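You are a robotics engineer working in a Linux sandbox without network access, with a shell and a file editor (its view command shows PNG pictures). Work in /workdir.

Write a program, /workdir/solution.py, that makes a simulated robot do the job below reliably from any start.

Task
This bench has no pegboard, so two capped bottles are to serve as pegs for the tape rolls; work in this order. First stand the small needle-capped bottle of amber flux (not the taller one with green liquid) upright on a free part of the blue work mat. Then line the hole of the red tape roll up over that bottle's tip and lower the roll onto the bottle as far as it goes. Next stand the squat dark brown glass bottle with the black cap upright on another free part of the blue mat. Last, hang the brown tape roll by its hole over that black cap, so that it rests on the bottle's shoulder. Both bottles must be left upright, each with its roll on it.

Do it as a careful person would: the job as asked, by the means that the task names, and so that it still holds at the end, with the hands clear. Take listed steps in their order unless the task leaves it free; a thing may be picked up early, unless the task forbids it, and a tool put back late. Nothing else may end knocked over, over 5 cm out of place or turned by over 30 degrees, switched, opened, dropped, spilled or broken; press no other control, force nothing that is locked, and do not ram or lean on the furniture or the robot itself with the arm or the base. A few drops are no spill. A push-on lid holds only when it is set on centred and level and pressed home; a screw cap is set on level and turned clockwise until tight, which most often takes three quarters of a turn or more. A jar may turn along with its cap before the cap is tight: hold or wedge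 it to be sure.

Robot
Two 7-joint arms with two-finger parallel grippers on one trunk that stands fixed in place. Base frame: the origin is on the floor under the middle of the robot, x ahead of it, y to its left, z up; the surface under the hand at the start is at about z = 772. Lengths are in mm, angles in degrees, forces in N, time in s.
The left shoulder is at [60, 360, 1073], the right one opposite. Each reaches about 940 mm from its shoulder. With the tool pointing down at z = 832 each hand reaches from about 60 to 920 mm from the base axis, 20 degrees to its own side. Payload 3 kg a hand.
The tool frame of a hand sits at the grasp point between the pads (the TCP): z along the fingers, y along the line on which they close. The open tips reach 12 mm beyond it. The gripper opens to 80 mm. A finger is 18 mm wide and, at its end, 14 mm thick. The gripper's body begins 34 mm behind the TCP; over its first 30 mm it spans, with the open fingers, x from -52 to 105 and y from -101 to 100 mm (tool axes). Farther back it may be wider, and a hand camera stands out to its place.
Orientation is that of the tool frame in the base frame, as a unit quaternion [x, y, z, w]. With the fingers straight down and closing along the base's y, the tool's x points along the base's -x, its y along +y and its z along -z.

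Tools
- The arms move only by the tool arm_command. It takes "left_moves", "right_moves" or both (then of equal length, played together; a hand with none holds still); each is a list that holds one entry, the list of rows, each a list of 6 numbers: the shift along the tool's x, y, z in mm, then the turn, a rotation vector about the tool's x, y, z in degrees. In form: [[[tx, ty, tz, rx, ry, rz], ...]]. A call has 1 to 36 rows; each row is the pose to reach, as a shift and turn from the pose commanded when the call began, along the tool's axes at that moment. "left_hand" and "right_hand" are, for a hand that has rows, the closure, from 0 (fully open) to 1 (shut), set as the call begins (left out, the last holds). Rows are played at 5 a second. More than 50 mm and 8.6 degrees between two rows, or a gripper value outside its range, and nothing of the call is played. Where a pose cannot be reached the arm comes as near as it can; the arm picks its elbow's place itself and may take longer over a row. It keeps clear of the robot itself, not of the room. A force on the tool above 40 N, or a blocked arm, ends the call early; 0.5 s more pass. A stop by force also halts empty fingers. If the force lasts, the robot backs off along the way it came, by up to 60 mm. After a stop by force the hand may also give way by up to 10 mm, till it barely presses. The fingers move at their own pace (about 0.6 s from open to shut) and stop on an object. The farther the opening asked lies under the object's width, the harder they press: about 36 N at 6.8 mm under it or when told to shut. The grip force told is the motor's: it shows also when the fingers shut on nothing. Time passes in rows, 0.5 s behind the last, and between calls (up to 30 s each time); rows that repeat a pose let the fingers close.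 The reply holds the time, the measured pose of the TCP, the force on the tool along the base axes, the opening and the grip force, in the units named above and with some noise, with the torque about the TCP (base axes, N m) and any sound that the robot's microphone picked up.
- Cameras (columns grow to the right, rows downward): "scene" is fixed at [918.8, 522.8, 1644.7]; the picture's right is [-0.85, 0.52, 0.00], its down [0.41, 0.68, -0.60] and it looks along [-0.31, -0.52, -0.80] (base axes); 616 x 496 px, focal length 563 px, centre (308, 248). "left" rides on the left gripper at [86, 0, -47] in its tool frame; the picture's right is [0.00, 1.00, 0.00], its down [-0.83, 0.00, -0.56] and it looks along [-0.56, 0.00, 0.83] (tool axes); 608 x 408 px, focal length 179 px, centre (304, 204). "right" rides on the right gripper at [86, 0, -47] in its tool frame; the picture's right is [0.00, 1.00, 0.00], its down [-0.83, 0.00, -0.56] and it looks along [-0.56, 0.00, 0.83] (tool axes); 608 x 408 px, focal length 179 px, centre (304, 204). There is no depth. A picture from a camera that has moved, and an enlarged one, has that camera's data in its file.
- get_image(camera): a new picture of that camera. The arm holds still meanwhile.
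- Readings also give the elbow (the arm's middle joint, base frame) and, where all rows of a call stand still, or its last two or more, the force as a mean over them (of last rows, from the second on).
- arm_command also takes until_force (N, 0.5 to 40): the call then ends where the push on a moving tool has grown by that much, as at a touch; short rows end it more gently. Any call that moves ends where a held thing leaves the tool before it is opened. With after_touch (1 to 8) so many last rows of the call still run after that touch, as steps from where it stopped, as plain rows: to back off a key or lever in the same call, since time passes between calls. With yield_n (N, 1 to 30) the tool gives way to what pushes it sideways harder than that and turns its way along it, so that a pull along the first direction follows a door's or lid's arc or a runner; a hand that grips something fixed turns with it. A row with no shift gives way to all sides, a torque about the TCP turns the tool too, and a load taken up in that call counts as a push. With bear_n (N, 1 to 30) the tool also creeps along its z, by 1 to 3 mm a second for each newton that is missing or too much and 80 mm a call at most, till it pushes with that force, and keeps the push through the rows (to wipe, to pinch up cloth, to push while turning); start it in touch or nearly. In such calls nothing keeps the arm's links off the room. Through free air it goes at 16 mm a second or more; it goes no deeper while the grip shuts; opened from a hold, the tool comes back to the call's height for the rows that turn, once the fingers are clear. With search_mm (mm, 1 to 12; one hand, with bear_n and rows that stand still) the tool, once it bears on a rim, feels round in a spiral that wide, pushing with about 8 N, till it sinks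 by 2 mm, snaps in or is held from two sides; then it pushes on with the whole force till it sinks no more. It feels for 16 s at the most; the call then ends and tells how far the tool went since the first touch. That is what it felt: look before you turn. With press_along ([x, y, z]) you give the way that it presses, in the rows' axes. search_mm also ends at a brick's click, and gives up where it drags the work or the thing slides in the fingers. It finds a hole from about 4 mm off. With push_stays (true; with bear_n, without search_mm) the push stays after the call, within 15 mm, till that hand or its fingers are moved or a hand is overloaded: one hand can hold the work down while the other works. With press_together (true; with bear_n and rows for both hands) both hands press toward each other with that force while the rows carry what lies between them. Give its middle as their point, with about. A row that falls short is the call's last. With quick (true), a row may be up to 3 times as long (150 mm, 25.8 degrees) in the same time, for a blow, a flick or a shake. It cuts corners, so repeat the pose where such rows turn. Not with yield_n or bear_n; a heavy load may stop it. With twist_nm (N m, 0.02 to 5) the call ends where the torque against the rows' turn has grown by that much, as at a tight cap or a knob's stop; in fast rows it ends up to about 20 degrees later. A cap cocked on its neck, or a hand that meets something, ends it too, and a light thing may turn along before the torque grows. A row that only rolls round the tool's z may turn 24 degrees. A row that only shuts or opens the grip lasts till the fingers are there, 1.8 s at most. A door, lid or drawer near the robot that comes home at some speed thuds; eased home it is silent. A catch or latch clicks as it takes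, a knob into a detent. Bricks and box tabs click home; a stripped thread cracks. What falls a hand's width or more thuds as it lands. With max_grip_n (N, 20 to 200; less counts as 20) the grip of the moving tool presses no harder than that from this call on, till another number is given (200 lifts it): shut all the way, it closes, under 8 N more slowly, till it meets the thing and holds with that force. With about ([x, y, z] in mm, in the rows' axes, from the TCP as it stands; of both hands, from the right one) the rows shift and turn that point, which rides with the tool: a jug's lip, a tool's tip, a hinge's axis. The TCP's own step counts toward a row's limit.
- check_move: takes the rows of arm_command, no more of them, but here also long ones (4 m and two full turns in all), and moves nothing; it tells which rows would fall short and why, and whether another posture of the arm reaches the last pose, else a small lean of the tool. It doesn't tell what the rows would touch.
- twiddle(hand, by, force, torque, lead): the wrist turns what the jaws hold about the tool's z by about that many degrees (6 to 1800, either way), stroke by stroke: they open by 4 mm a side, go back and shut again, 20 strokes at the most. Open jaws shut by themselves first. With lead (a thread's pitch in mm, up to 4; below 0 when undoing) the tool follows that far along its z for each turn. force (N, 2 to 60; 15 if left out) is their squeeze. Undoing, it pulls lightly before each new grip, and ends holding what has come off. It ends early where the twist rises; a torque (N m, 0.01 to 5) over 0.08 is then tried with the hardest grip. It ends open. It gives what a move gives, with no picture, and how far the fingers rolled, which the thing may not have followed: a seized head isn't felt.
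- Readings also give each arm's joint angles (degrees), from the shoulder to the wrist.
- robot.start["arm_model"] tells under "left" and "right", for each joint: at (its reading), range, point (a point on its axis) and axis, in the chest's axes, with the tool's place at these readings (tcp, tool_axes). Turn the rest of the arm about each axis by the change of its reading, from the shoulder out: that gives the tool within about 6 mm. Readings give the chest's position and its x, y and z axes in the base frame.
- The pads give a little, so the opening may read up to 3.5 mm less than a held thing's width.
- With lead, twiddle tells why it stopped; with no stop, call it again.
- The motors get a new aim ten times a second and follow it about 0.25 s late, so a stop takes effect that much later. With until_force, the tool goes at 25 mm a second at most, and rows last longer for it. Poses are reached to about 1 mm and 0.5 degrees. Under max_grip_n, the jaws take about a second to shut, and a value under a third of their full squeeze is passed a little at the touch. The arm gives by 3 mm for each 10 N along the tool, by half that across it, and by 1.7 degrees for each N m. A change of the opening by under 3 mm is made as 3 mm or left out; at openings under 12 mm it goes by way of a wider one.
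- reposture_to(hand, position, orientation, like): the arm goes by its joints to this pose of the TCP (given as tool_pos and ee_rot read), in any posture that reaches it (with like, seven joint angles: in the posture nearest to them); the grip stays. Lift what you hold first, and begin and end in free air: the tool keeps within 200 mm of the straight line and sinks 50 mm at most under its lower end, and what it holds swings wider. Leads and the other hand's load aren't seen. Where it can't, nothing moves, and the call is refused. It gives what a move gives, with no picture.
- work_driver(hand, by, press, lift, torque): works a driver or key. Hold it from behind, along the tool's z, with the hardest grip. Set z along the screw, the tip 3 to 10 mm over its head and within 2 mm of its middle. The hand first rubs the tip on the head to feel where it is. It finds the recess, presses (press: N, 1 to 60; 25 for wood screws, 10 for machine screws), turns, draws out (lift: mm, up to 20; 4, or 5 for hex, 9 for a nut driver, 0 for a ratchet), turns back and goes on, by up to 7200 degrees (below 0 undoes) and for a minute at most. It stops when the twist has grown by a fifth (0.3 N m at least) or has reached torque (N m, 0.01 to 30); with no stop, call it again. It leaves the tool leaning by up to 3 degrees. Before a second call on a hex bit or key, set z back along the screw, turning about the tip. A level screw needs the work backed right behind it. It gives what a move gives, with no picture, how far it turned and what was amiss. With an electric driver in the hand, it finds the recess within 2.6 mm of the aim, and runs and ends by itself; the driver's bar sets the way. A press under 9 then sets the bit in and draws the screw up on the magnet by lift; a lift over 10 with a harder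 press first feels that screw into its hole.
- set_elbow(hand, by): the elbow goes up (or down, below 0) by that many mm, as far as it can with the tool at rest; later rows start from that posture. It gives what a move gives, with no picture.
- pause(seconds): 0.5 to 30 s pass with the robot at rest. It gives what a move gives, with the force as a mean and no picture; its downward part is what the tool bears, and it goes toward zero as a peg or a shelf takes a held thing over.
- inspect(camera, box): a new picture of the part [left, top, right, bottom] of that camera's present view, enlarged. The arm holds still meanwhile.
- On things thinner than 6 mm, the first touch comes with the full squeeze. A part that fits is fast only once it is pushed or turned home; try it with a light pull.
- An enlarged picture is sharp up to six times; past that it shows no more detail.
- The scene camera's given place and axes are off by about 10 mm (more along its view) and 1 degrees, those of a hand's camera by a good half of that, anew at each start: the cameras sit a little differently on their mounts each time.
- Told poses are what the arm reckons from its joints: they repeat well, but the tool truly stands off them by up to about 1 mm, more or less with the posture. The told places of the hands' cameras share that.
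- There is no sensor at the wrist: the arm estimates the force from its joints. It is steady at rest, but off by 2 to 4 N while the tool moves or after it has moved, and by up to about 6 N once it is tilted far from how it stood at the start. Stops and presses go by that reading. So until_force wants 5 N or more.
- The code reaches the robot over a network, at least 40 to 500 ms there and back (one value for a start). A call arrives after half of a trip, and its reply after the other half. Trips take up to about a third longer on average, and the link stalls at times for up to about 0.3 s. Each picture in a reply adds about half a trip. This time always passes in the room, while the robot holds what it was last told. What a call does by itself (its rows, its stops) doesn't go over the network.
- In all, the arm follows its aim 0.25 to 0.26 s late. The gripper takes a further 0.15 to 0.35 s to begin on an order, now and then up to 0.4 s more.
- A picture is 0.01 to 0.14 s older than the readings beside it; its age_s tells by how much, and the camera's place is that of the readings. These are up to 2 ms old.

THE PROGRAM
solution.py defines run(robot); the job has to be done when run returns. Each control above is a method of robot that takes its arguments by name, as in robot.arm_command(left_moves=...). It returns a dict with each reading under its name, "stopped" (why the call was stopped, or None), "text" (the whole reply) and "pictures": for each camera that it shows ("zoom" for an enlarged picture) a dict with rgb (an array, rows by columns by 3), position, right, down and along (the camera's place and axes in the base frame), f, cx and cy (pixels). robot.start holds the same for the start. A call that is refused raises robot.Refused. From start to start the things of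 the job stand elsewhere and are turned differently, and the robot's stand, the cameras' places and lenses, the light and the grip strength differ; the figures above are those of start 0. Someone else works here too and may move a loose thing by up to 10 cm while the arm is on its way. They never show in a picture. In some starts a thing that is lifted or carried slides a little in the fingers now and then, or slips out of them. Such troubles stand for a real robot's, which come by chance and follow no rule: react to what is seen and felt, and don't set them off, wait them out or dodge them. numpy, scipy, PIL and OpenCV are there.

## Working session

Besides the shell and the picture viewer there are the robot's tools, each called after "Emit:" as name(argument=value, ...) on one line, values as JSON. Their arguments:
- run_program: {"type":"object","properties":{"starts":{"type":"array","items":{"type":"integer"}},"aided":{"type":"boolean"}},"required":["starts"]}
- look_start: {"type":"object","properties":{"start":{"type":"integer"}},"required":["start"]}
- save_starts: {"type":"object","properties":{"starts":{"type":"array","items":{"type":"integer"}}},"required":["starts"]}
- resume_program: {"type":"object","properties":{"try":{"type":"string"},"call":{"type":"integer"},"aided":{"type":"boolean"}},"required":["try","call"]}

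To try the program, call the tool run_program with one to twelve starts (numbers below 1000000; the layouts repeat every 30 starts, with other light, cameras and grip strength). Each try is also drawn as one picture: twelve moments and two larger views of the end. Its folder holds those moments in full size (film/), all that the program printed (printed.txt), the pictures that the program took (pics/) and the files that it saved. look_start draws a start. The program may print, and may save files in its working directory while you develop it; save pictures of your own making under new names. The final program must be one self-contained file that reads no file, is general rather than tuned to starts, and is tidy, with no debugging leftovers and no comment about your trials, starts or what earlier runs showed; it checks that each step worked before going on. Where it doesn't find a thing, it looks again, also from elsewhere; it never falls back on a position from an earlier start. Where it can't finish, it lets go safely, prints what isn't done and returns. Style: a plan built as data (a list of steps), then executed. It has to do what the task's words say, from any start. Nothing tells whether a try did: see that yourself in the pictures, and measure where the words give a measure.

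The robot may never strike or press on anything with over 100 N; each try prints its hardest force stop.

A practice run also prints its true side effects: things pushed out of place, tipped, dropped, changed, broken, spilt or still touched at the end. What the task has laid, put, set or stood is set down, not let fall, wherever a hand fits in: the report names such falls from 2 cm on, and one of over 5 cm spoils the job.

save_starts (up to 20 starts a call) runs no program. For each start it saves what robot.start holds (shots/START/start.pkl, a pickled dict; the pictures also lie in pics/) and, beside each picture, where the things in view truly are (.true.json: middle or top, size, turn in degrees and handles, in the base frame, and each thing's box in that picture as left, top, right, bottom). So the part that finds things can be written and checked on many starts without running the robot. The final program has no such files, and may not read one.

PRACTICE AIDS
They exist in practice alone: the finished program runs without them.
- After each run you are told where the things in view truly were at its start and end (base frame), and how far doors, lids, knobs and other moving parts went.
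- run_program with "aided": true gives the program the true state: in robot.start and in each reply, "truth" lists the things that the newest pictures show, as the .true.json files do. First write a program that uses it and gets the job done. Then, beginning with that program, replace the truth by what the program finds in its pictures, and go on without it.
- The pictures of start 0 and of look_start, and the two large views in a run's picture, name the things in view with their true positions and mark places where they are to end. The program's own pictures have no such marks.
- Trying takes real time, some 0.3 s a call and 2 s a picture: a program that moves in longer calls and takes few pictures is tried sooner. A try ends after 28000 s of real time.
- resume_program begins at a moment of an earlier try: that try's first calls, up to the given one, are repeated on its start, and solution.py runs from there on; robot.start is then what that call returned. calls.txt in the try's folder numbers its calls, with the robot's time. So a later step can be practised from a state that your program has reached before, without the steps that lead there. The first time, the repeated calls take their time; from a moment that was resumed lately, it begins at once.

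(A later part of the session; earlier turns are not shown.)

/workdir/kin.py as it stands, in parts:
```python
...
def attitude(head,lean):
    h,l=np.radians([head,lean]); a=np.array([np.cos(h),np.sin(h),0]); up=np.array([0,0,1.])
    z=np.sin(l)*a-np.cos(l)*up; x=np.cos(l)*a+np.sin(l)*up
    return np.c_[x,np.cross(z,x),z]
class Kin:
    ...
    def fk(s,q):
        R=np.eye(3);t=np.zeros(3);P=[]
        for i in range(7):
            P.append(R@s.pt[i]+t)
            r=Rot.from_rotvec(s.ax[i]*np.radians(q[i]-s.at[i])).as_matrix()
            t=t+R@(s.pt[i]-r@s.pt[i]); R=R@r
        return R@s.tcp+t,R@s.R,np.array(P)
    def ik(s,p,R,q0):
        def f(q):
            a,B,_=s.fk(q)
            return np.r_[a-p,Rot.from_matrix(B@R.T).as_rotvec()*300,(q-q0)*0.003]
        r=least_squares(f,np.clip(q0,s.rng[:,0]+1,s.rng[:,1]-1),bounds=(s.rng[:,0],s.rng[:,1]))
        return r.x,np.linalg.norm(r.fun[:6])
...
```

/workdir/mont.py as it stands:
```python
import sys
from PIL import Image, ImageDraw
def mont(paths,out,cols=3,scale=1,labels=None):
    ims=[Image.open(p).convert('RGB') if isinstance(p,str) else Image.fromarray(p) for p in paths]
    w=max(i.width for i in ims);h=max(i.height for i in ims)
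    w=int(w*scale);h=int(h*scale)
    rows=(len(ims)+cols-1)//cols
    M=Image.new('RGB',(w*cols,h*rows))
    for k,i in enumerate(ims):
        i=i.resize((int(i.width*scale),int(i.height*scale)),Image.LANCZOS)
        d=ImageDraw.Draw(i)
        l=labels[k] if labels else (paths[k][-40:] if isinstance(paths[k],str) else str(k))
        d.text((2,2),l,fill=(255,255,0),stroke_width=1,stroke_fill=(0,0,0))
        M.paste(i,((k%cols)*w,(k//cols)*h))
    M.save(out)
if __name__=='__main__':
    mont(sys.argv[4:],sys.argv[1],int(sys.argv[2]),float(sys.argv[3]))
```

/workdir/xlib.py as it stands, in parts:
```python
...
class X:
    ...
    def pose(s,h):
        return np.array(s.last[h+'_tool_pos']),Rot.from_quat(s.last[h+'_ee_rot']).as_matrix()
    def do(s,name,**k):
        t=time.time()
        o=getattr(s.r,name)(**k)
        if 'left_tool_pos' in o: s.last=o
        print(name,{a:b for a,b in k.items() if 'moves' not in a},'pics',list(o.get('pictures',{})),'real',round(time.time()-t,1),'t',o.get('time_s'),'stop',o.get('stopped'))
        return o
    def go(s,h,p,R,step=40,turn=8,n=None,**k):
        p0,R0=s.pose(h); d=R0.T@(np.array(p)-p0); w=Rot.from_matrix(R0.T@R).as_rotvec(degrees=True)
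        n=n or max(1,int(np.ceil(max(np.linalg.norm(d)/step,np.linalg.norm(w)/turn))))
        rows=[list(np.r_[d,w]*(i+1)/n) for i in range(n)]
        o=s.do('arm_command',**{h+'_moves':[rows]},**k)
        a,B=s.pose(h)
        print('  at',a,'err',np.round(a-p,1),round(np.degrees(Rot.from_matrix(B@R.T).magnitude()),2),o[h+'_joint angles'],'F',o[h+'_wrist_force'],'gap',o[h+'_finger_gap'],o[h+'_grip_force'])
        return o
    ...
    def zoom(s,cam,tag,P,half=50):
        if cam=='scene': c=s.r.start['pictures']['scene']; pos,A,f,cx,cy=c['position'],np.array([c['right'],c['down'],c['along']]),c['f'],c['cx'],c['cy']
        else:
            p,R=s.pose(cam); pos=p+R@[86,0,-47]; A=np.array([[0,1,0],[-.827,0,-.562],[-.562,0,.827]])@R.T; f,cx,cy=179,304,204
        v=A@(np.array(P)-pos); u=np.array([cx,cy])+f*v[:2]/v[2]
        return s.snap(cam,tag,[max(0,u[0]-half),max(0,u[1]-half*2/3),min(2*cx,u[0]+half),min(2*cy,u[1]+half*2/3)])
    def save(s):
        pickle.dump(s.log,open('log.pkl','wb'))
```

View /workdir/v/a.png

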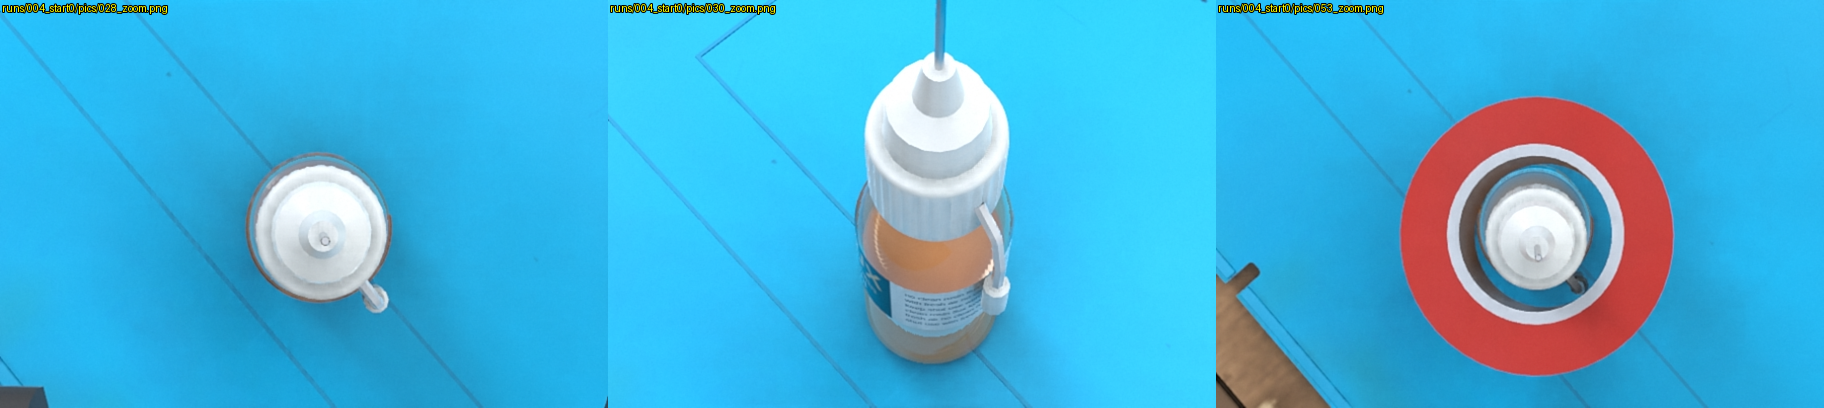

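```bash
cd /workdir; sed -n '34,48p' runs/004_start0/calls.txt; cat > e3.py <<'E'
def run(robot):
    x=X(robot); h='right'; U=np.array([0,0,1.])
    def tr(o):
        for t in o['truth']:
            if t['name'] in ('flux bottle','double sided tape roll','needle cap'): print('     ',t['name'][:6],t['centre'],t['size'],t['tilt'],t['foot_top_z'],t['yaw'])
    p,R=x.pose(h); print(p)
    d=np.array([np.cos(np.radians(-94)),np.sin(np.radians(-94)),0])
    for off,F in ((2.3,5),(2.8,5),(2.5,12)):
        G=np.array([610.3,249.5,0])+off*d
        x.go(h,G+835*U,R,step=10); x.go(h,G+830*U,R,n=3)
        x.go(h,G+778*U,R,step=2,until_force=F)
        x.zoom(h,'z',x.pose(h)[0],70); tr(x.log[-1])
        x.zoom('scene','s',G+800*U,50)
    o=x.do('arm_command',right_moves=[[[0]*6]*10],bear_n=8,search_mm=2,press_along=list(R.T@-U)); print(o['text'][-400:], o['right_tool_pos'])
    x.zoom(h,'z',x.pose(h)[0],70); tr(x.log[-1])
    x.go(h,*x.pose(h),n=4,right_hand=0)
    x.go(h,x.pose(h)[0]+50*U,R,step=10)
    x.zoom(h,'z',G+800*U,50); tr(x.log[-1])
    x.zoom('scene','s',G+800*U,50)
    x.save()
E
cat kin0.py xlib.py e3.py > solution.py
```

```text
34 46.1 s arm_command
35 46.2 s get_image
36 46.3 s inspect
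37 47.8 s arm_command
38 48.0 s inspect
39 50.9 s arm_command
40 51.0 s inspect
41 51.2 s inspect
42 53.1 s arm_command
43 55.1 s arm_command
44 55.2 s inspect
45 57.9 s arm_command
46 59.2 s arm_command
47 59.3 s inspect
48 60.4 s arm_command
```

Emit:
resume_program(try="004_start0", call=37, aided=true)

```text
start 0: the program crashed; ended at 54 s after 4 calls; force stops 0; side effects: stock tape is still touched; picture: runs/005_start0/film.png
truly, at the start (base frame, mm): flux bottle middle [882.0, 10.0, 786.0], turned -115.0 degrees; silicone work mat middle [700.0, 200.0, 763.0], turned -90.0 degrees; double sided tape roll middle [401.0, 240.0, 769.0], turned 140.0 degrees; primer bottle middle [410.0, -100.0, 775.0], turned -90.0 degrees; heat tape roll middle [452.0, 72.0, 772.0], turned 85.0 degrees; computer mouse middle [655.0, -177.0, 792.0], turned 4.0 degrees; left mouse button middle [682.0, -189.0, 797.0], slid to -0.0 (shut 0.0, open 1.0); right mouse button middle [680.0, -163.0, 797.0], slid to -0.0 (shut 0.0, open 1.0); bottle cap middle [410.0, -100.0, 790.0], turned -90.0 degrees; mouse pad middle [748.0, -204.0, 774.0], turned -89.0 degrees; magnet pin middle [722.0, 197.0, 776.0], turned -86.0 degrees; glue remover middle [754.0, -74.0, 788.0], turned 9.0 degrees; tweezer leg middle [713.0, 124.0, 767.0], turned to -0.0 degrees (shut 0.0, open 5.0); tweezers middle [709.0, 117.0, 767.0], turned -159.0 degrees; phone back cover middle [803.0, -177.0, 781.0], turned -94.0 degrees; opening card middle [680.0, 66.0, 764.0], turned -20.0 degrees
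truly, at the end (base frame, mm): flux bottle middle [610.0, 250.0, 788.0], turned -93.0 degrees; silicone work mat middle [700.0, 200.0, 763.0], turned -90.0 degrees; double sided tape roll middle [610.0, 248.0, 803.0], turned 128.0 degrees; primer bottle middle [410.0, -100.0, 775.0], turned -90.0 degrees; heat tape roll middle [452.0, 72.0, 772.0], turned 85.0 degrees; needle cap middle [610.0, 247.0, 814.0], turned -93.0 degrees; magnet pin middle [722.0, 197.0, 776.0], turned -86.0 degrees; magnet pin middle [761.0, 225.0, 776.0], turned -86.0 degrees; phone mainboard middle [761.0, 198.0, 776.0], turned -86.0 degrees; tweezer leg middle [713.0, 124.0, 767.0], turned to -0.0 degrees (shut 0.0, open 5.0); magnet pin middle [759.0, 171.0, 776.0], turned -86.0 degrees; tweezers middle [709.0, 117.0, 767.0], turned -159.0 degrees; board holder plate middle [787.0, 193.0, 769.0], turned -105.0 degrees; magnet pin middle [788.0, 173.0, 776.0], turned -86.0 degrees; magnet pin middle [799.0, 209.0, 776.0], turned -86.0 degrees; opening card middle [680.0, 66.0, 764.0], turned -20.0 degrees
truly, parts that move: left mouse button slides from 0 (shut) to 1 (open) mm: -0 at the start, -0 to -0 on the way, -0 at the end; right mouse button slides from 0 (shut) to 1 (open) mm: -0 at the start, -0 to -0 on the way, -0 at the end; tweezer leg turns from 0 (shut) to 5 (open) degrees: -0 at the start, -0 to -0 on the way, -0 at the end; remover rod turns from 0 (shut) to 360 (open) degrees: 0 at the start, 0 to 0 on the way, 0 at the end; pgdn key slides from 0 (shut) to 2 (open) mm: -0 at the start, -0 to -0 on the way, -0 at the end; pgup key slides from 0 (shut) to 2 (open) mm: -0 at the start, -0 to -0 on the way, -0 at the end; right key slides from 0 (shut) to 2 (open) mm: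 -0 at the start, -0 to -0 on the way, -0 at the end; rshift key slides from 0 (shut) to 2 (open) mm: -0 at the start, -0 to -0 on the way, -0 at the end
[610.  249.7 860.1]
arm_command {} pics [] real 2.8 t 49.0 stop None
  at [609.9 247.5 835.4] err [-0.2  0.3  0.4] 0.26 [43.9, 56.4, 3.2, 82.4, -15.2, 3.2, -168.5] F [0.1, 1.8, -1.1] gap 46.8 17.3
arm_command {} pics [] real 2.6 t 50.3 stop None
  at [610.2 247.1 830. ] err [ 0.1 -0.1  0. ] 0.43 [43.3, 57.1, 3.9, 82.0, -15.2, 3.1, -168.7] F [1.4, 1.3, 1.3] gap 46.8 17.7
arm_command {'until_force': 5} pics [] real 10.5 t 53.5 stop stopped in row 13 (right hand): the force on the tool changed by as much as was asked; the commanded pose now lies on the row's line, as far along as the tool got
  at [609.6 247.5 811.3] err [-0.5  0.3 33.3] 0.2 [44.2, 59.6, 2.7, 80.5, -15.9, 1.8, -167.7] F [0.3, 0.2, 0.2] gap 46.8 18.0
inspect {'camera': 'right', 'box': [234, 249, 374, 342]} pics ['zoom'] real 1.2 t None stop None
      flux b [610.0, 250.0, 788.0] [22.0, 22.0, 49.0] 1 [763.0, 812.0] -93.0
      double [610.0, 248.0, 803.0] [48.0, 48.0, 18.0] 1 [793.0, 812.0] 128.0
      needle [610.0, 247.0, 814.0] [24.0, 17.0, 52.0] 1 [788.0, 841.0] -93.0
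Traceback (most recent call last):
  File "solution.py", line 77, in run
    x.zoom('scene','s',G+800*U,50)
    ~~~~~~^^^^^^^^^^^^^^^^^^^^^^^^
  File "solution.py", line 58, in zoom
    if cam=='scene': c=s.r.start['pictures']['scene']; pos,A,f,cx,cy=c['position'],np.array([c['right'],c['down'],c['along']]),c['f'],c['cx'],c['cy']
                       ~~~~~~~~~~~~~~~~~~~~~^^^^^^^^^
KeyError: 'scene'
```

```bash
cd /workdir; python3 - <<'E'
s=open('xlib.py').read()
s=s.replace("if cam=='scene': c=s.r.start['pictures']['scene']; pos","if cam=='scene':\n            if not hasattr(s,'sc'): s.sc=s.r.start['pictures'].get('scene') or s.r.get_image(camera='scene')['pictures']['scene']\n            c=s.sc; pos")
s=s.replace("print(name,{a:b for a,b in k.items() if 'moves' not in a},'pics',list(o.get('pictures',{})),'real',round(time.time()-t,1),'t',o.get('time_s'),'stop',o.get('stopped'))","if o.get('stopped'): print(name,'stop',o['stopped'][:70])")
open('xlib.py','w').write(s)
E
cat kin0.py xlib.py e3.py > solution.py
```

```text
(no output)
```

Emit:
resume_program(try="004_start0", call=37, aided=true)

```text
start 0: the program ran to its end; ended at 81 s after 22 calls; force stops 0; side effects: none; picture: runs/006_start0/film.png
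truly, at the start (base frame, mm): flux bottle middle [882.0, 10.0, 786.0], turned -115.0 degrees; silicone work mat middle [700.0, 200.0, 763.0], turned -90.0 degrees; double sided tape roll middle [401.0, 240.0, 769.0], turned 140.0 degrees; primer bottle middle [410.0, -100.0, 775.0], turned -90.0 degrees; heat tape roll middle [452.0, 72.0, 772.0], turned 85.0 degrees; computer mouse middle [655.0, -177.0, 792.0], turned 4.0 degrees; left mouse button middle [682.0, -189.0, 797.0], slid to -0.0 (shut 0.0, open 1.0); right mouse button middle [680.0, -163.0, 797.0], slid to -0.0 (shut 0.0, open 1.0); bottle cap middle [410.0, -100.0, 790.0], turned -90.0 degrees; mouse pad middle [748.0, -204.0, 774.0], turned -89.0 degrees; magnet pin middle [722.0, 197.0, 776.0], turned -86.0 degrees; glue remover middle [754.0, -74.0, 788.0], turned 9.0 degrees; tweezer leg middle [713.0, 124.0, 767.0], turned to -0.0 degrees (shut 0.0, open 5.0); tweezers middle [709.0, 117.0, 767.0], turned -159.0 degrees; phone back cover middle [803.0, -177.0, 781.0], turned -94.0 degrees; opening card middle [680.0, 66.0, 764.0], turned -20.0 degrees
truly, at the end (base frame, mm): flux bottle middle [607.0, 247.0, 787.0], turned -81.0 degrees; silicone work mat middle [700.0, 200.0, 763.0], turned -90.0 degrees; double sided tape roll middle [607.0, 245.0, 772.0], turned 124.0 degrees; primer bottle middle [410.0, -100.0, 775.0], turned -90.0 degrees; heat tape roll middle [452.0, 72.0, 772.0], turned 85.0 degrees; needle cap middle [608.0, 244.0, 814.0], turned -81.0 degrees; magnet pin middle [722.0, 197.0, 776.0], turned -86.0 degrees; magnet pin middle [761.0, 225.0, 776.0], turned -86.0 degrees; phone mainboard middle [761.0, 198.0, 776.0], turned -86.0 degrees; tweezer leg middle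 [713.0, 124.0, 767.0], turned to -0.0 degrees (shut 0.0, open 5.0); magnet pin middle [759.0, 171.0, 776.0], turned -86.0 degrees; tweezers middle [709.0, 117.0, 767.0], turned -159.0 degrees; board holder plate middle [787.0, 193.0, 769.0], turned -105.0 degrees; magnet pin middle [788.0, 173.0, 776.0], turned -86.0 degrees; magnet pin middle [799.0, 209.0, 776.0], turned -86.0 degrees; opening card middle [680.0, 66.0, 764.0], turned -20.0 degrees
truly, parts that move: left mouse button slides from 0 (shut) to 1 (open) mm: -0 at the start, -0 to -0 on the way, -0 at the end; right mouse button slides from 0 (shut) to 1 (open) mm: -0 at the start, -0 to -0 on the way, -0 at the end; tweezer leg turns from 0 (shut) to 5 (open) degrees: -0 at the start, -0 to -0 on the way, -0 at the end
3
  at [610.  247.4 830.3] err [-0.1  0.7  0.3] 0.19 [43.6, 57.1, 3.4, 82.0, -16.6, 2.9, -167.4] F [0.0, -0.1, -1.5] gap 46.8 16.9
arm_command stop stopped in row 12 (right hand): the force on the tool changed by as mu
  at [609.7 247.2 811.2] err [-0.4  0.5 33.2] 0.14 [43.8, 59.6, 3.0, 80.5, -17.1, 1.9, -166.8] F [1.5, 0.7, 2.0] gap 46.8 17.9
      flux b [610.0, 250.0, 787.0] [22.0, 22.0, 49.0] 0 [763.0, 812.0] -93.0
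      double [610.0, 247.0, 803.0] [48.0, 48.0, 18.0] 1 [794.0, 812.0] 128.0
      needle [610.0, 247.0, 814.0] [24.0, 17.0, 52.0] 0 [788.0, 840.0] -93.0
  at [610.5 246.6 835.5] err [ 0.4 -0.4  0.5] 0.16 [43.1, 56.5, 3.8, 82.3, -17.7, 3.3, -166.7] F [0.2, 1.1, -2.6] gap 46.8 17.7
  at [609.7 246.9 829.4] err [-0.4 -0.1 -0.6] 0.16 [43.3, 57.2, 3.6, 81.9, -17.8, 2.9, -166.5] F [1.6, 1.6, -0.1] gap 46.8 17.8
arm_command stop stopped in row 16 (right hand): the force on the tool changed by as mu
  at [611.3 247.7 809.9] err [ 1.2  0.7 31.9] 0.72 [43.7, 60.1, 2.9, 80.0, -18.6, 1.3, -165.4] F [0.2, 0.2, 1.4] gap 46.3 21.2
      flux b [610.0, 249.0, 788.0] [22.0, 22.0, 49.0] 2 [763.0, 813.0] -94.0
      double [610.0, 247.0, 802.0] [48.0, 48.0, 18.0] 8 [789.0, 815.0] 126.0
      needle [609.0, 244.0, 814.0] [24.0, 17.0, 52.0] 2 [788.0, 841.0] -94.0
arm_command stop stopped in row 10 (right hand): it sank and bears again, or is held fr
3, -163.2]
right_elbow: [287.1, -134.9, 1140.1]
right joints allow a turn about the tool's z of: [340.0, -70.0]
the right tool went since the first touch: [-1.7, -1.0, -28.0]
chest position: [0.1, 0.2, 1073.0]
chest axes: [[1.0, 0.0, 0.0], [0.0, 1.0, 0.0], [0.0, 0.0, 1.0]]
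stopped in row 10 (right hand): it sank and bears again, or is held from two sides; the commanded pose is now the measured one [608.4, 246.5, 781.7]
      flux b [607.0, 247.0, 787.0] [22.0, 22.0, 49.0] 0 [763.0, 812.0] -81.0
      double [608.0, 246.0, 774.0] [48.0, 48.0, 18.0] 6 [762.0, 786.0] 124.0
      needle [608.0, 244.0, 814.0] [24.0, 17.0, 52.0] 0 [788.0, 840.0] -81.0
  at [608.4 246.5 781.7] err [0. 0. 0.] 0.0 [44.1, 63.5, 2.2, 77.9, -19.9, 0.3, -163.2] F [-0.7, 1.4, -0.5] gap 80.1 0.1
  at [608.9 246.9 831.5] err [ 0.5  0.4 -0.2] 0.23 [42.3, 56.9, 4.6, 82.0, -21.3, 3.4, -163.6] F [1.2, 0.1, -2.1] gap 80.1 0.0
      flux b [607.0, 247.0, 787.0] [22.0, 22.0, 49.0] 0 [763.0, 812.0] -81.0
      double [607.0, 245.0, 772.0] [48.0, 48.0, 18.0] 0 [763.0, 781.0] 124.0
      needle [608.0, 244.0, 814.0] [24.0, 17.0, 52.0] 0 [788.0, 840.0] -81.0
```

```bash
cd /workdir; head -12 runs/006_start0/printed.txt; R=runs/006_start0/pics; python3 mont.py v/a.png 3 1 $(ls $R/*zoom.png | sed -n '1p;3p;5p;7p;8p;9p')
```

```text
[610.  249.7 860.1]
  at [609.9 247.5 835.4] err [-0.2  0.3  0.4] 0.26 [43.9, 56.4, 3.2, 82.4, -15.2, 3.2, -168.5] F [0.1, 1.8, -1.1] gap 46.8 17.3
  at [610.2 247.1 830. ] err [ 0.1 -0.1  0. ] 0.43 [43.3, 57.1, 3.9, 82.0, -15.2, 3.1, -168.7] F [1.4, 1.3, 1.3] gap 46.8 17.7
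arm_command stop stopped in row 13 (right hand): the force on the tool changed by as mu
  at [609.6 247.5 811.3] err [-0.5  0.3 33.3] 0.2 [44.2, 59.6, 2.7, 80.5, -15.9, 1.8, -167.7] F [0.3, 0.2, 0.2] gap 46.8 18.0
      flux b [610.0, 250.0, 788.0] [22.0, 22.0, 49.0] 1 [763.0, 812.0] -93.0
      double [610.0, 248.0, 803.0] [48.0, 48.0, 18.0] 1 [793.0, 812.0] 128.0
      needle [610.0, 247.0, 814.0] [24.0, 17.0, 52.0] 1 [788.0, 841.0] -93.0
  at [611.1 245.9 834.6] err [ 1.  -0.8 -0.4] 0.44 [42.7, 56.6, 4.4, 82.4, -16.4, 3.2, -168.0] F [1.0, 0.7, -1.0] gap 46.8 17.3
  at [610.  247.4 830.3] err [-0.1  0.7  0.3] 0.19 [43.6, 57.1, 3.4, 82.0, -16.6, 2.9, -167.4] F [0.0, -0.1, -1.5] gap 46.8 16.9
arm_command stop stopped in row 12 (right hand): the force on the tool changed by as mu
  at [609.7 247.2 811.2] err [-0.4  0.5 33.2] 0.14 [43.8, 59.6, 3.0, 80.5, -17.1, 1.9, -166.8] F [1.5, 0.7, 2.0] gap 46.8 17.9
```

View /workdir/v/a.png

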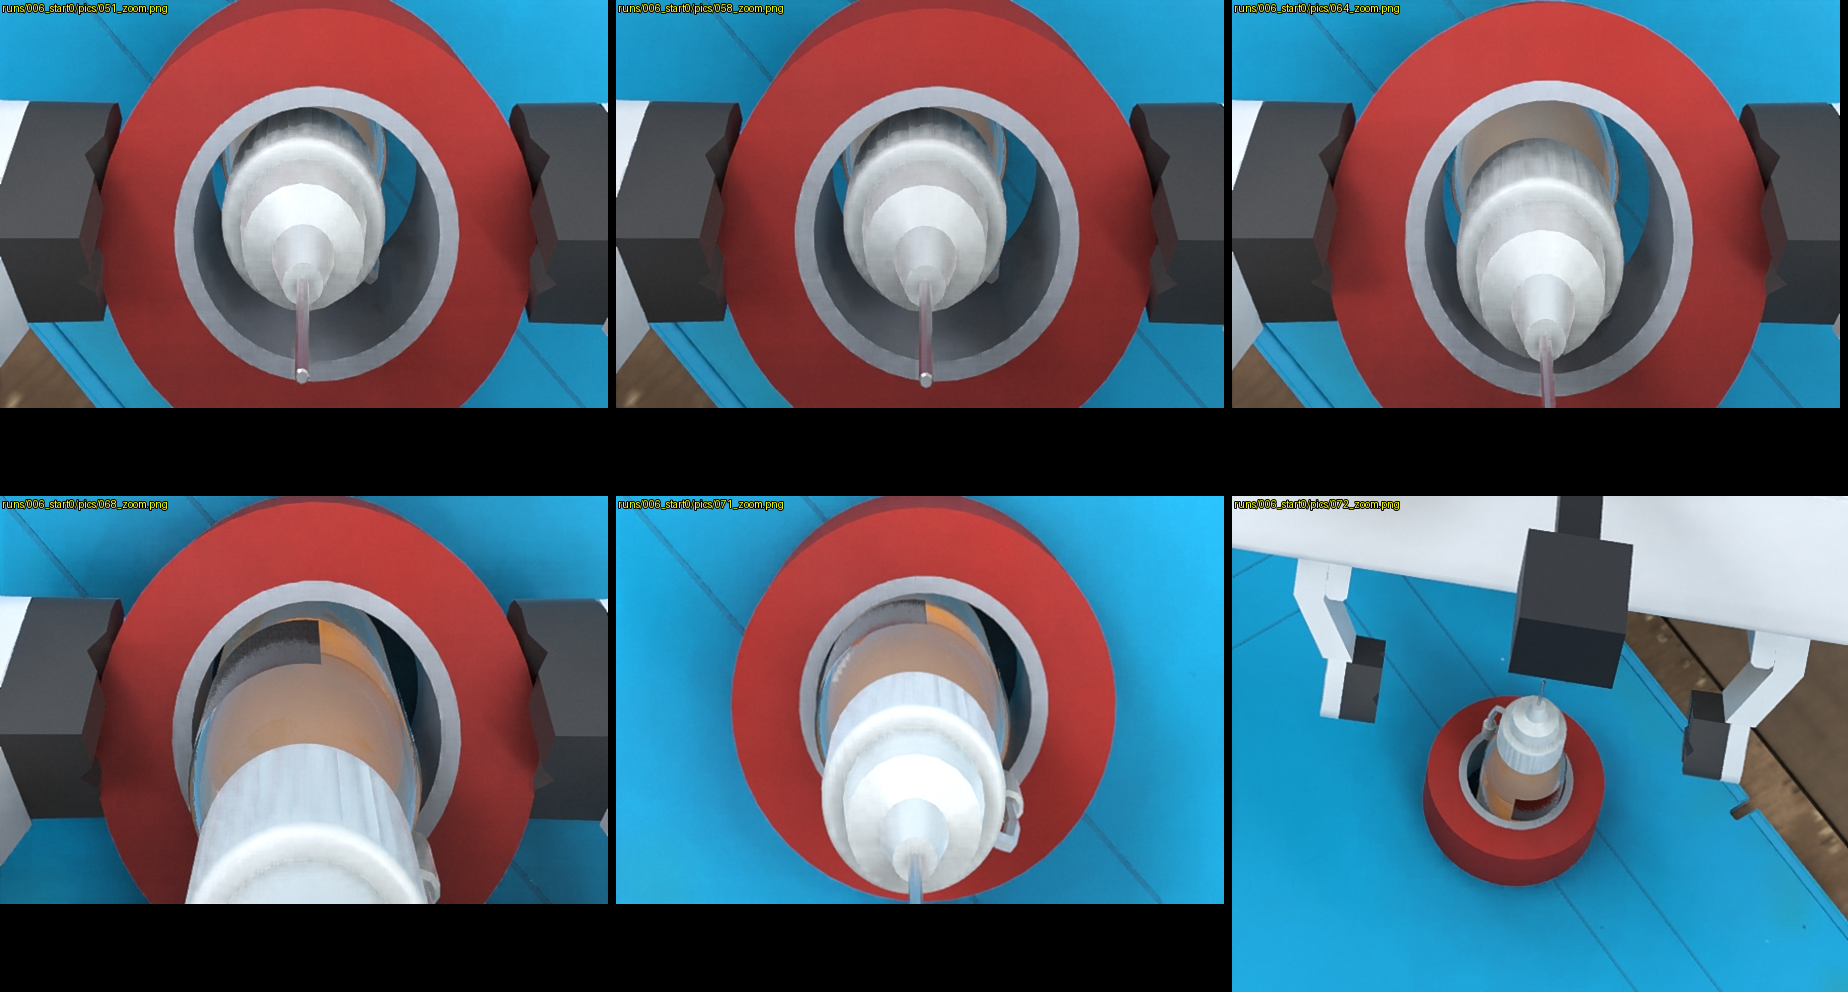

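```bash
cd /workdir
cat > t1.py <<'E'
from kin import *
st=pickle.load(open('shots/0/start.pkl','rb'))
np.set_printoptions(precision=0,suppress=True,linewidth=200)
K=Kin(st,'right')
for p in [(303,-44),(310,-26),(344,39),(362,137),(478,-11),(400,240),(250,-120)]:
    p=np.array([*p,777.]); d=p-K.pt[0]; h0=np.degrees(np.arctan2(d[1],d[0]))
    print(p,round(h0),round(np.hypot(*d[:2])))
    for dh in [-120,-90,-60,-30,0,30,60,90,120]:
        q=np.array([h0,35,0,140,0,15,-179.])
        for k in np.linspace(0,1,6):
            q,e=K.ik(p,attitude(h0+dh*min(1,2*k),35*max(0,2*k-1)),np.r_[h0,q[1],0,q[3:]])
        print('   ',dh,q,round(e,1),K.fk(q)[2][[3,4]].ravel())
E
python3 t1.py
```

```text
[303. -44. 777.] 52 398
    -120 [ 63.  23.  -2. 138. -36.  48. -21.] 0.0 [ 153. -182. 1331.  255.   -8.  994.]
    -90 [ 73.  20. -12. 145. -59.  36. -26.] 0.0 [ 131. -187. 1341.  236.  -42.  992.]
    -60 [ 130.   44.  -48.  157.   32.   -6. -115.] 0.0 [ -59. -121. 1261.  145. -104.  926.]
    -30 [ 116.   43.  -47.  163.    0.  -33. -120.] 8.1 [   1. -104. 1267.  188. -166.  927.]
    0 [  52.   23.   -0.  163.   -0.  -33. -180.] 48.7 [ 181. -202. 1332.  207. -169.  941.]
    30 [   8.   33.   24.  161.  -29.  -33. -209.] 15.4 [ 289. -294. 1297.  249. -215.  914.]
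    60 [  20.   37.    3.  141.  -93.  -33. -176.] 0.0 [ 298. -268. 1277.  381. -218.  896.]
    90 [   4.   49.   31.  117. -164.  -33. -128.] 11.0 [ 341. -299. 1227.  465.  -94.  916.]
    120 [  17.   46.   22.  119. -164.  -33. -149.] 74.3 [ 317. -248. 1240.  433.  -64.  912.]
[310. -26. 777.] 53 417
    -120 [ 65.  25.  -3. 135. -35.  49. -22.] 0.0 [ 153. -174. 1325.  259.    9.  993.]
    -90 [ 71.  22. -10. 142. -58.  37. -28.] 0.0 [ 135. -181. 1336.  241.  -26.  991.]
    -60 [ 129.   45.  -50.  155.   25.   -5. -110.] 0.0 [ -55. -117. 1258.  158.  -91.  929.]
    -30 [ 114.   43.  -46.  161.    0.  -33. -121.] 3.0 [  10. -100. 1265.  196. -154.  922.]
    0 [  53.   25.   -0.  160.    0.  -33. -180.] 42.8 [ 184. -194. 1325.  213. -155.  935.]
    30 [  10.   34.   24.  158.  -27.  -33. -209.] 9.7 [ 290. -283. 1292.  254. -199.  910.]
    60 [ -31.   56.   50.  147.  -77.    6. -209.] 0.0 [ 341. -458. 1207.  342. -210.  902.]
    90 [   6.   50.   31.  115. -164.  -33. -127.] 17.3 [ 341. -288. 1223.  467.  -76.  918.]
    120 [  19.   46.   22.  116. -164.  -33. -148.] 81.5 [ 317. -240. 1236.  435.  -48.  914.]
[344.  39. 777.] 55 490
    -120 [ 67.  32.  -5. 121. -30.  54. -28.] 0.0 [ 159. -142. 1296.  284.   72.  991.]
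    -90 [ 73.  29. -11. 130. -50.  39. -37.] 0.0 [ 140. -152. 1312.  264.   31.  987.]
    -60 [121.  47. -52. 144.   1.   0. -95.] 0.0 [ -21.  -99. 1253.  211.  -36.  942.]
    -30 [  86.   37.  -16.  146.   35.  -30. -165.] 0.0 [ 101. -110. 1279.  182.  -60.  898.]
    0 [  55.   32.   -0.  149.    0.  -33. -180.] 18.5 [ 197. -167. 1298.  241. -106.  912.]
    30 [  24.   37.   15.  146.  -37.  -30. -194.] 0.0 [ 281. -236. 1279.  305. -147.  897.]
    60 [ -31.   71.   58.  135.  -79.   21. -209.] 0.0 [ 365. -460. 1135.  381. -144.  902.]
    90 [ -17.   59.   49.  137.  -90.   11. -209.] 109.5 [ 364. -386. 1188.  355. -127.  894.]
    120 [  23.   50.   22.  107. -164.  -33. -145.] 110.1 [ 315. -217. 1219.  448.    2.  921.]
[362. 137. 777.] 59 581
    -120 [ 72.  44.  -7. 100. -26.  62. -35.] 0.0 [ 154.  -99. 1246.  289.  165.  988.]
    -90 [ 78.  39. -13. 113. -40.  43. -48.] 0.0 [ 131. -109. 1270.  268.  118.  980.]
    -60 [107.  46. -44. 125. -25.  10. -79.] 0.0 [  36.  -87. 1251.  255.   53.  956.]
    -30 [  99.   45.  -32.  132.   16.  -17. -146.] 0.0 [  62.  -84. 1248.  229.    8.  905.]
    0 [  59.   39.   -0.  134.   -0.  -28. -180.] 0.0 [ 196. -135. 1267.  263.  -26.  896.]
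    30 [  21.   44.   28.  131.  -26.  -17. -204.] 0.0 [ 301. -227. 1249.  322.  -47.  901.]
    60 [ -25.   98.   72.  119.  -90.   47. -209.] 4.5 [ 373. -421. 1003.  407.  -43.  904.]
    90 [ -16.   81.   66.  124.  -90.   38. -209.] 128.6 [ 386. -377. 1088.  362.  -23.  918.]
    120 [  31.   55.   22.   95. -164.  -33. -142.] 147.6 [ 302. -177. 1193.  441.   78.  929.]
[478. -11. 777.] 40 544
    -120 [ 53.  39.  -6. 109. -27.  58. -32.] 0.0 [ 224. -156. 1268.  422.   38.  989.]
    -90 [ 59.  34. -12. 120. -44.  41. -44.] 0.0 [ 200. -158. 1288.  389.    1.  983.]
    -60 [ 97.  46. -49. 133. -15.   6. -85.] 0.0 [  91.  -88. 1251.  342.  -55.  951.]
    -30 [  79.   42.  -28.  138.   24.  -21. -153.] 0.0 [ 148. -108. 1261.  304.  -82.  901.]
    0 [  40.   37.   -0.  141.   -0.  -33. -180.] 0.0 [ 256. -196. 1276.  331. -133.  896.]
    30 [   3.   41.   24.  137.  -31.  -22. -200.] 0.0 [ 322. -310. 1262.  386. -176.  899.]
    60 [ -47.   90.   67.  126.  -87.   39. -209.] 0.0 [ 332. -539. 1042.  467. -197.  902.]
    90 [ -36.   75.   62.  130.  -90.   31. -209.] 120.9 [ 357. -488. 1119.  434. -164.  911.]
    120 [  11.   53.   22.  100. -164.  -33. -143.] 132.2 [ 347. -274. 1204.  548.  -84.  925.]
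[400. 240. 777.] 60 689
    -120 [ 73.  63.  -9.  64. -20.  76. -44.] 0.0 [ 165.  -59. 1145.  313.  267.  983.]
    -90 [ 78.  53. -13.  86. -31.  52. -60.] 0.0 [ 141.  -69. 1199.  291.  214.  972.]
    -60 [ 88.  50. -27. 101. -32.  24. -80.] 0.0 [ 108.  -71. 1218.  295.  153.  956.]
    -30 [  93.   53.  -32.  111.   -1.   -4. -132.] 0.0 [  91.  -65. 1210.  290.   99.  913.]
    0 [  60.   47.   -0.  112.   -0.  -15. -180.] 0.0 [ 202. -109. 1227.  306.   74.  896.]
    30 [  26.   54.   31.  110.  -21.   -3. -209.] 0.0 [ 309. -192. 1202.  359.   58.  902.]
    60 [  -7.   99.   76.  100.  -87.   47. -209.] 27.0 [ 377. -319. 1004.  427.   59.  910.]
    90 [  -5.   91.   73.  107.  -90.   47. -209.] 154.7 [ 382. -311. 1044.  380.   65.  928.]
    120 [  37.   61.   21.   79. -164.  -33. -139.] 195.2 [ 291. -146. 1159.  447.  139.  938.]
[ 250. -120.  777.] 52 306
    -120 [ 60.  15.   1. 154. -41.  43. -13.] 0.0 [ 140. -219. 1356.  214.  -82.  996.]
    -90 [145.  40. -58. 164.  20.  16. -75.] 0.0 [ -93. -167. 1287.  119. -125.  960.]
    -60 [  94.   33.   -4.  161.   79.  -33. -155.] 0.0 [  47. -119. 1293.   62. -130.  901.]
    -30 [ 132.   45.  -51.  174.    0.  -33. -107.] 31.2 [ -67. -125. 1261.  144. -215.  942.]
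    0 [  52.   16.   -0.  174.   -0.  -33. -180.] 78.2 [ 164. -228. 1354.  172. -218.  961.]
    30 [  -3.   27.   22.  173.  -40.  -33. -209.] 41.7 [ 272. -339. 1321.  216. -287.  936.]
    60 [   9.   33.    4.  161.  -79.  -33. -205.] 0.0 [ 298. -317. 1293.  284. -305.  901.]
    90 [   9.   39.   12.  136. -137.  -33. -164.] 0.0 [ 314. -300. 1269.  412. -218.  898.]
    120 [  13.   42.   20.  130. -164.  -33. -155.] 39.0 [ 315. -272. 1258.  408. -127.  905.]
```

```bash
cd /workdir; cat > m0.py <<'E'
import numpy as np, pickle
from scipy.spatial.transform import Rotation as Rot
UP=np.array([0,0,1.])
def level(h): return np.array([np.cos(np.radians(h)),np.sin(np.radians(h)),0.])
def attitude(head,lean):
    a,l=level(head),np.radians(lean)
    z=np.sin(l)*a-np.cos(l)*UP; x=np.cos(l)*a+np.sin(l)*UP
    return np.c_[x,np.cross(z,x),z]
class Kin:
    def __init__(s,st,side):
        m=st['arm_model'][side]; s.at=np.array(m['at']); s.rng=np.array(m['range']); s.sign=1 if side=='right' else -1
        C=np.array(st['chest axes']).T; c=np.array(st['chest position'])
        s.pt=np.array(m['point'])@C.T+c; s.ax=np.array(m['axis'])@C.T; s.ax/=np.linalg.norm(s.ax,axis=1)[:,None]
        s.tcp=C@np.array(m['tcp'])+c; s.R=Rot.from_matrix(C@np.array(m['tool_axes']).T).as_matrix()
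    def fk(s,q):
        R=np.eye(3);t=np.zeros(3);P=[];A=[]
        for r,p,a in zip(Rot.from_rotvec(s.ax*np.radians(q-s.at)[:,None]).as_matrix(),s.pt,s.ax):
            P.append(R@p+t); A.append(R@a); t=t+R@(p-r@p); R=R@r
        return R@s.tcp+t,R@s.R,np.array(P),np.array(A)
    def bearing(s,p): return np.degrees(np.arctan2(*(p-s.pt[0])[1::-1]))
    def ik(s,p,head,lean):
        b=s.bearing(p); R=attitude(head,lean); off=s.sign*(head-b)
        q=np.array([s.sign*b,45,0,100,0,35,-180-off]); free=[0,1,3,4,5,6]
        for _ in range(40):
            a,B,P,A=s.fk(q)
            e=np.r_[p-a,200*Rot.from_matrix(R@B.T).as_rotvec()]
            if e@e<0.01: break
            J=np.c_[np.cross(A,a-P),200*A].T[:,free]
            d=np.degrees(np.linalg.solve(J.T@J+20*np.eye(6),J.T@e))
            q[free]+=d*min(1,20/np.abs(d).max()); q[3]=max(q[3],28)
        if e@e>1: return None,-99,None
        return q,min((q-s.rng[:,0]).min(),(s.rng[:,1]-q).min(),q[3]-27),P
class Arm:
    def __init__(s,robot,side):
        s.r=robot; s.side=side; s.K=Kin(robot.start,side); s.last=robot.start; s.sync()
    def meas(s): return np.array(s.last[s.side+'_tool_pos']),Rot.from_quat(s.last[s.side+'_ee_rot']).as_matrix()
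    def sync(s): s.p,s.R=s.meas()
    def hl(s):
        y=s.R[:,1]; h=np.degrees(np.arctan2(y[0],-y[1])); h=(h+s.K.sign*70+180)%360-180-s.K.sign*70
        return h,np.degrees(np.arctan2(s.R[2,0],-s.R[2,2]))
    def go(s,p,head=None,lean=None,step=40,hold=1,grip=None,**k):
        h0,l0=s.hl(); head=h0 if head is None else head; lean=l0 if lean is None else lean; p=np.array(p,float)
        n=max(1,int(np.ceil(max(np.linalg.norm(p-s.p)/step,(abs(head-h0)+abs(lean-l0))/7.5))))
        W=[(s.p+(p-s.p)*u,attitude(h0+(head-h0)*u,l0+(lean-l0)*u)) for u in np.arange(1,n+1)/n]; W+=W[-1:]*hold
        if grip is not None: k[s.side+'_hand']=grip
        for i in range(0,len(W),20):
            rows=[list(np.r_[s.R.T@(a-s.p),Rot.from_matrix(s.R.T@B).as_rotvec(degrees=True)]) for a,B in W[i:i+20]]
            s.last=s.r.arm_command(**{s.side+'_moves':[rows]},**k)
            s.p,s.R=W[i:i+20][-1]
            a,B=s.meas(); e=a-s.p
            if s.last['stopped'] or np.abs(e).max()>3:
                print('   STOP',(s.last['stopped'] or 'short')[:80],a,e.round(1),s.last[s.side+'_joint angles']); s.sync(); return False
        s.errs.append(e)
        return True
    errs=[]
    def repost(s,p,head,lean):
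        q,m,_=s.K.ik(np.array(p,float),head,lean)
        s.last=s.r.reposture_to(hand=s.side,position=list(map(float,p)),orientation=list(Rot.from_matrix(attitude(head,lean)).as_quat()),like=list(q))
        s.sync()
    def heading(s,p,lean):
        b=s.K.bearing(p); best=max((min(s.K.ik(p,b+s.K.sign*o,lean)[1],30)-abs(o)*0.03,b+s.K.sign*o) for o in range(-120,16,15))
        return best[1]
E
cat > e4.py <<'E'
NAMES={'flux bottle':'flux','double sided tape roll':'red','primer bottle':'primer','heat tape roll':'brown','needle cap':'ncap','silicone work mat':'mat','bottle cap':'cap'}
def run(robot):
    A=Arm(robot,'right'); L=Arm(robot,'left'); T={}; log=[]
    def upd(tr):
        for t in tr:
            if t['name'] in NAMES and not (t['name']=='needle cap' and t['size'][0]>25) and not (t['name']=='bottle cap' and t['size'][0]>25):
                n=NAMES[t['name']]; T[n]=t
    upd(robot.start['truth']); c=lambda n:np.array(T[n]['centre'])
    def look(tag,P=None,half=50):
        if P is None: o=robot.get_image(camera='right')
        else:
            p,R=A.meas(); v=np.array([[0,1,0],[-.827,0,-.562],[-.562,0,.827]])@(R.T@(P-p)-[86,0,-47]); u=np.array([304,204])+179*v[:2]/v[2]
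            w=np.array([half,half*408/608]); u=np.clip(u,w,np.array([608,408])-w)
            o=robot.inspect(camera='right',box=[int(b) for b in np.r_[u-w,u+w]])
        upd(o['truth']); log.append(dict(tag=tag,pic=list(o['pictures'].values())[0],pose=A.meas(),gap=A.last['right_finger_gap'],truth=dict(T),seen=[t['name'] for t in o['truth']]))
    def rel(n,tag):
        p,R=A.meas(); h,_=A.hl(); d=c(n)-p
        print(f"  {n} {tag} t={A.last['time_s']} rel {np.round([d@level(h),d@level(h+90),d[2]],0)} tilt {T[n]['tilt']} gap {A.last['right_finger_gap']} F {A.last['right_grip_force']}")
    L.go([400,520,1150])
    for p,h,l in (([480,-60,1050],-70,25),([560,0,1020],-20,35),([600,120,1000],40,45),([560,60,950],10,15),([450,80,1000],-30,35)):
        A.go(p,h,l); look('survey')
    my=c('mat')[1]; S1=np.array([610,my+60,763.]);S2=np.array([610,my-70,763.])
    def carry(n,zg,lean,S,zhov,zend,gap,back=0):
        P0=c(n); P=np.r_[P0[:2],zg]; h=A.heading(P,lean)
        A.go(np.r_[A.p[:2],930]); A.repost(np.r_[P[:2],930]-70*level(h),h,lean); look(n+' far'); look(n+' far z',c(n))
        for k in range(3):
            P1=c(n); P=np.r_[P1[:2],zg]; h=A.heading(P,lean)
            if np.abs(P1-P0).max()>3: print('MOVED',n,P0,P1,T[n]['tilt'],A.last['time_s'],k,A.p.round())
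            elif k: break
            P0=P1
            A.go(P+60*UP-45*level(h),h,lean,grip=1-gap/80); look(n+' hover'); look(n+' hover z',c(n),60)
        A.go(P-back*level(h),step=15); look(n+' at',A.p,90)
        if np.abs(c(n)-P0).max()>3: print('MOVED late',n,P0,c(n)); return False
        A.go(A.p,hold=6,grip=1,max_grip_n=20); look(n+' held',A.p,90); rel(n,'held')
        A.go(np.r_[A.p[:2],zhov],step=15); look(n+' lifted',A.p,90); rel(n,'lifted')
        tgt=S if not isinstance(S,str) else c(S)
        G=np.r_[tgt[:2],zhov]; h=A.heading(np.r_[G[:2],zend],lean)
        A.go(G-45*level(h),h,step=25); look(n+' before'); look(n+' carried',A.p,90); rel(n,'carried')
        if A.last['right_finger_gap']<5:
            print('LOST',n); A.go(A.p+100*UP,grip=0); look('lost'); look('lost z',c(n)); print(T[n]); return False
        if isinstance(S,str):
            look(n+' peg',c(S),50)
            if np.abs(c(S)-tgt).max()>3: print('PEG MOVED',tgt,c(S))
            G=np.r_[c(S)[:2],zhov]
            if n=='red': G=G+2.8*level(T['flux']['yaw'])
        G[:2]-=(c(n)-A.meas()[0])[:2]
        A.go(G,step=15); look(n+' over',A.p,90)
        if n=='red': A.go(np.r_[G[:2],828],step=10); look('red entered',A.p,90)
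        A.go(np.r_[G[:2],zend],step=3,until_force=5,hold=0); look(n+' down',A.p,90); rel(n,'down')
        A.go(A.p,hold=3,grip=1-gap/80); A.go(A.p+90*UP-45*level(h),step=15); look(n+' done'); look(n+' done z',c(n)); print('  ->',T[n]['centre'],T[n]['tilt'])
        return True
    try:
        carry('flux',809,45,S1,865,804,40,3) and carry('red',777,35,'flux',865,775,80) and carry('primer',777,25,S2,815,775,65) and carry('brown',778,25,'primer',830,790,80)
    finally:
        print('errs',np.std(Arm.errs,0).round(2),np.mean(Arm.errs,0).round(2))
        pickle.dump(log,open('log.pkl','wb'))
E
cat m0.py e4.py > solution.py
```

```text
(no output)
```

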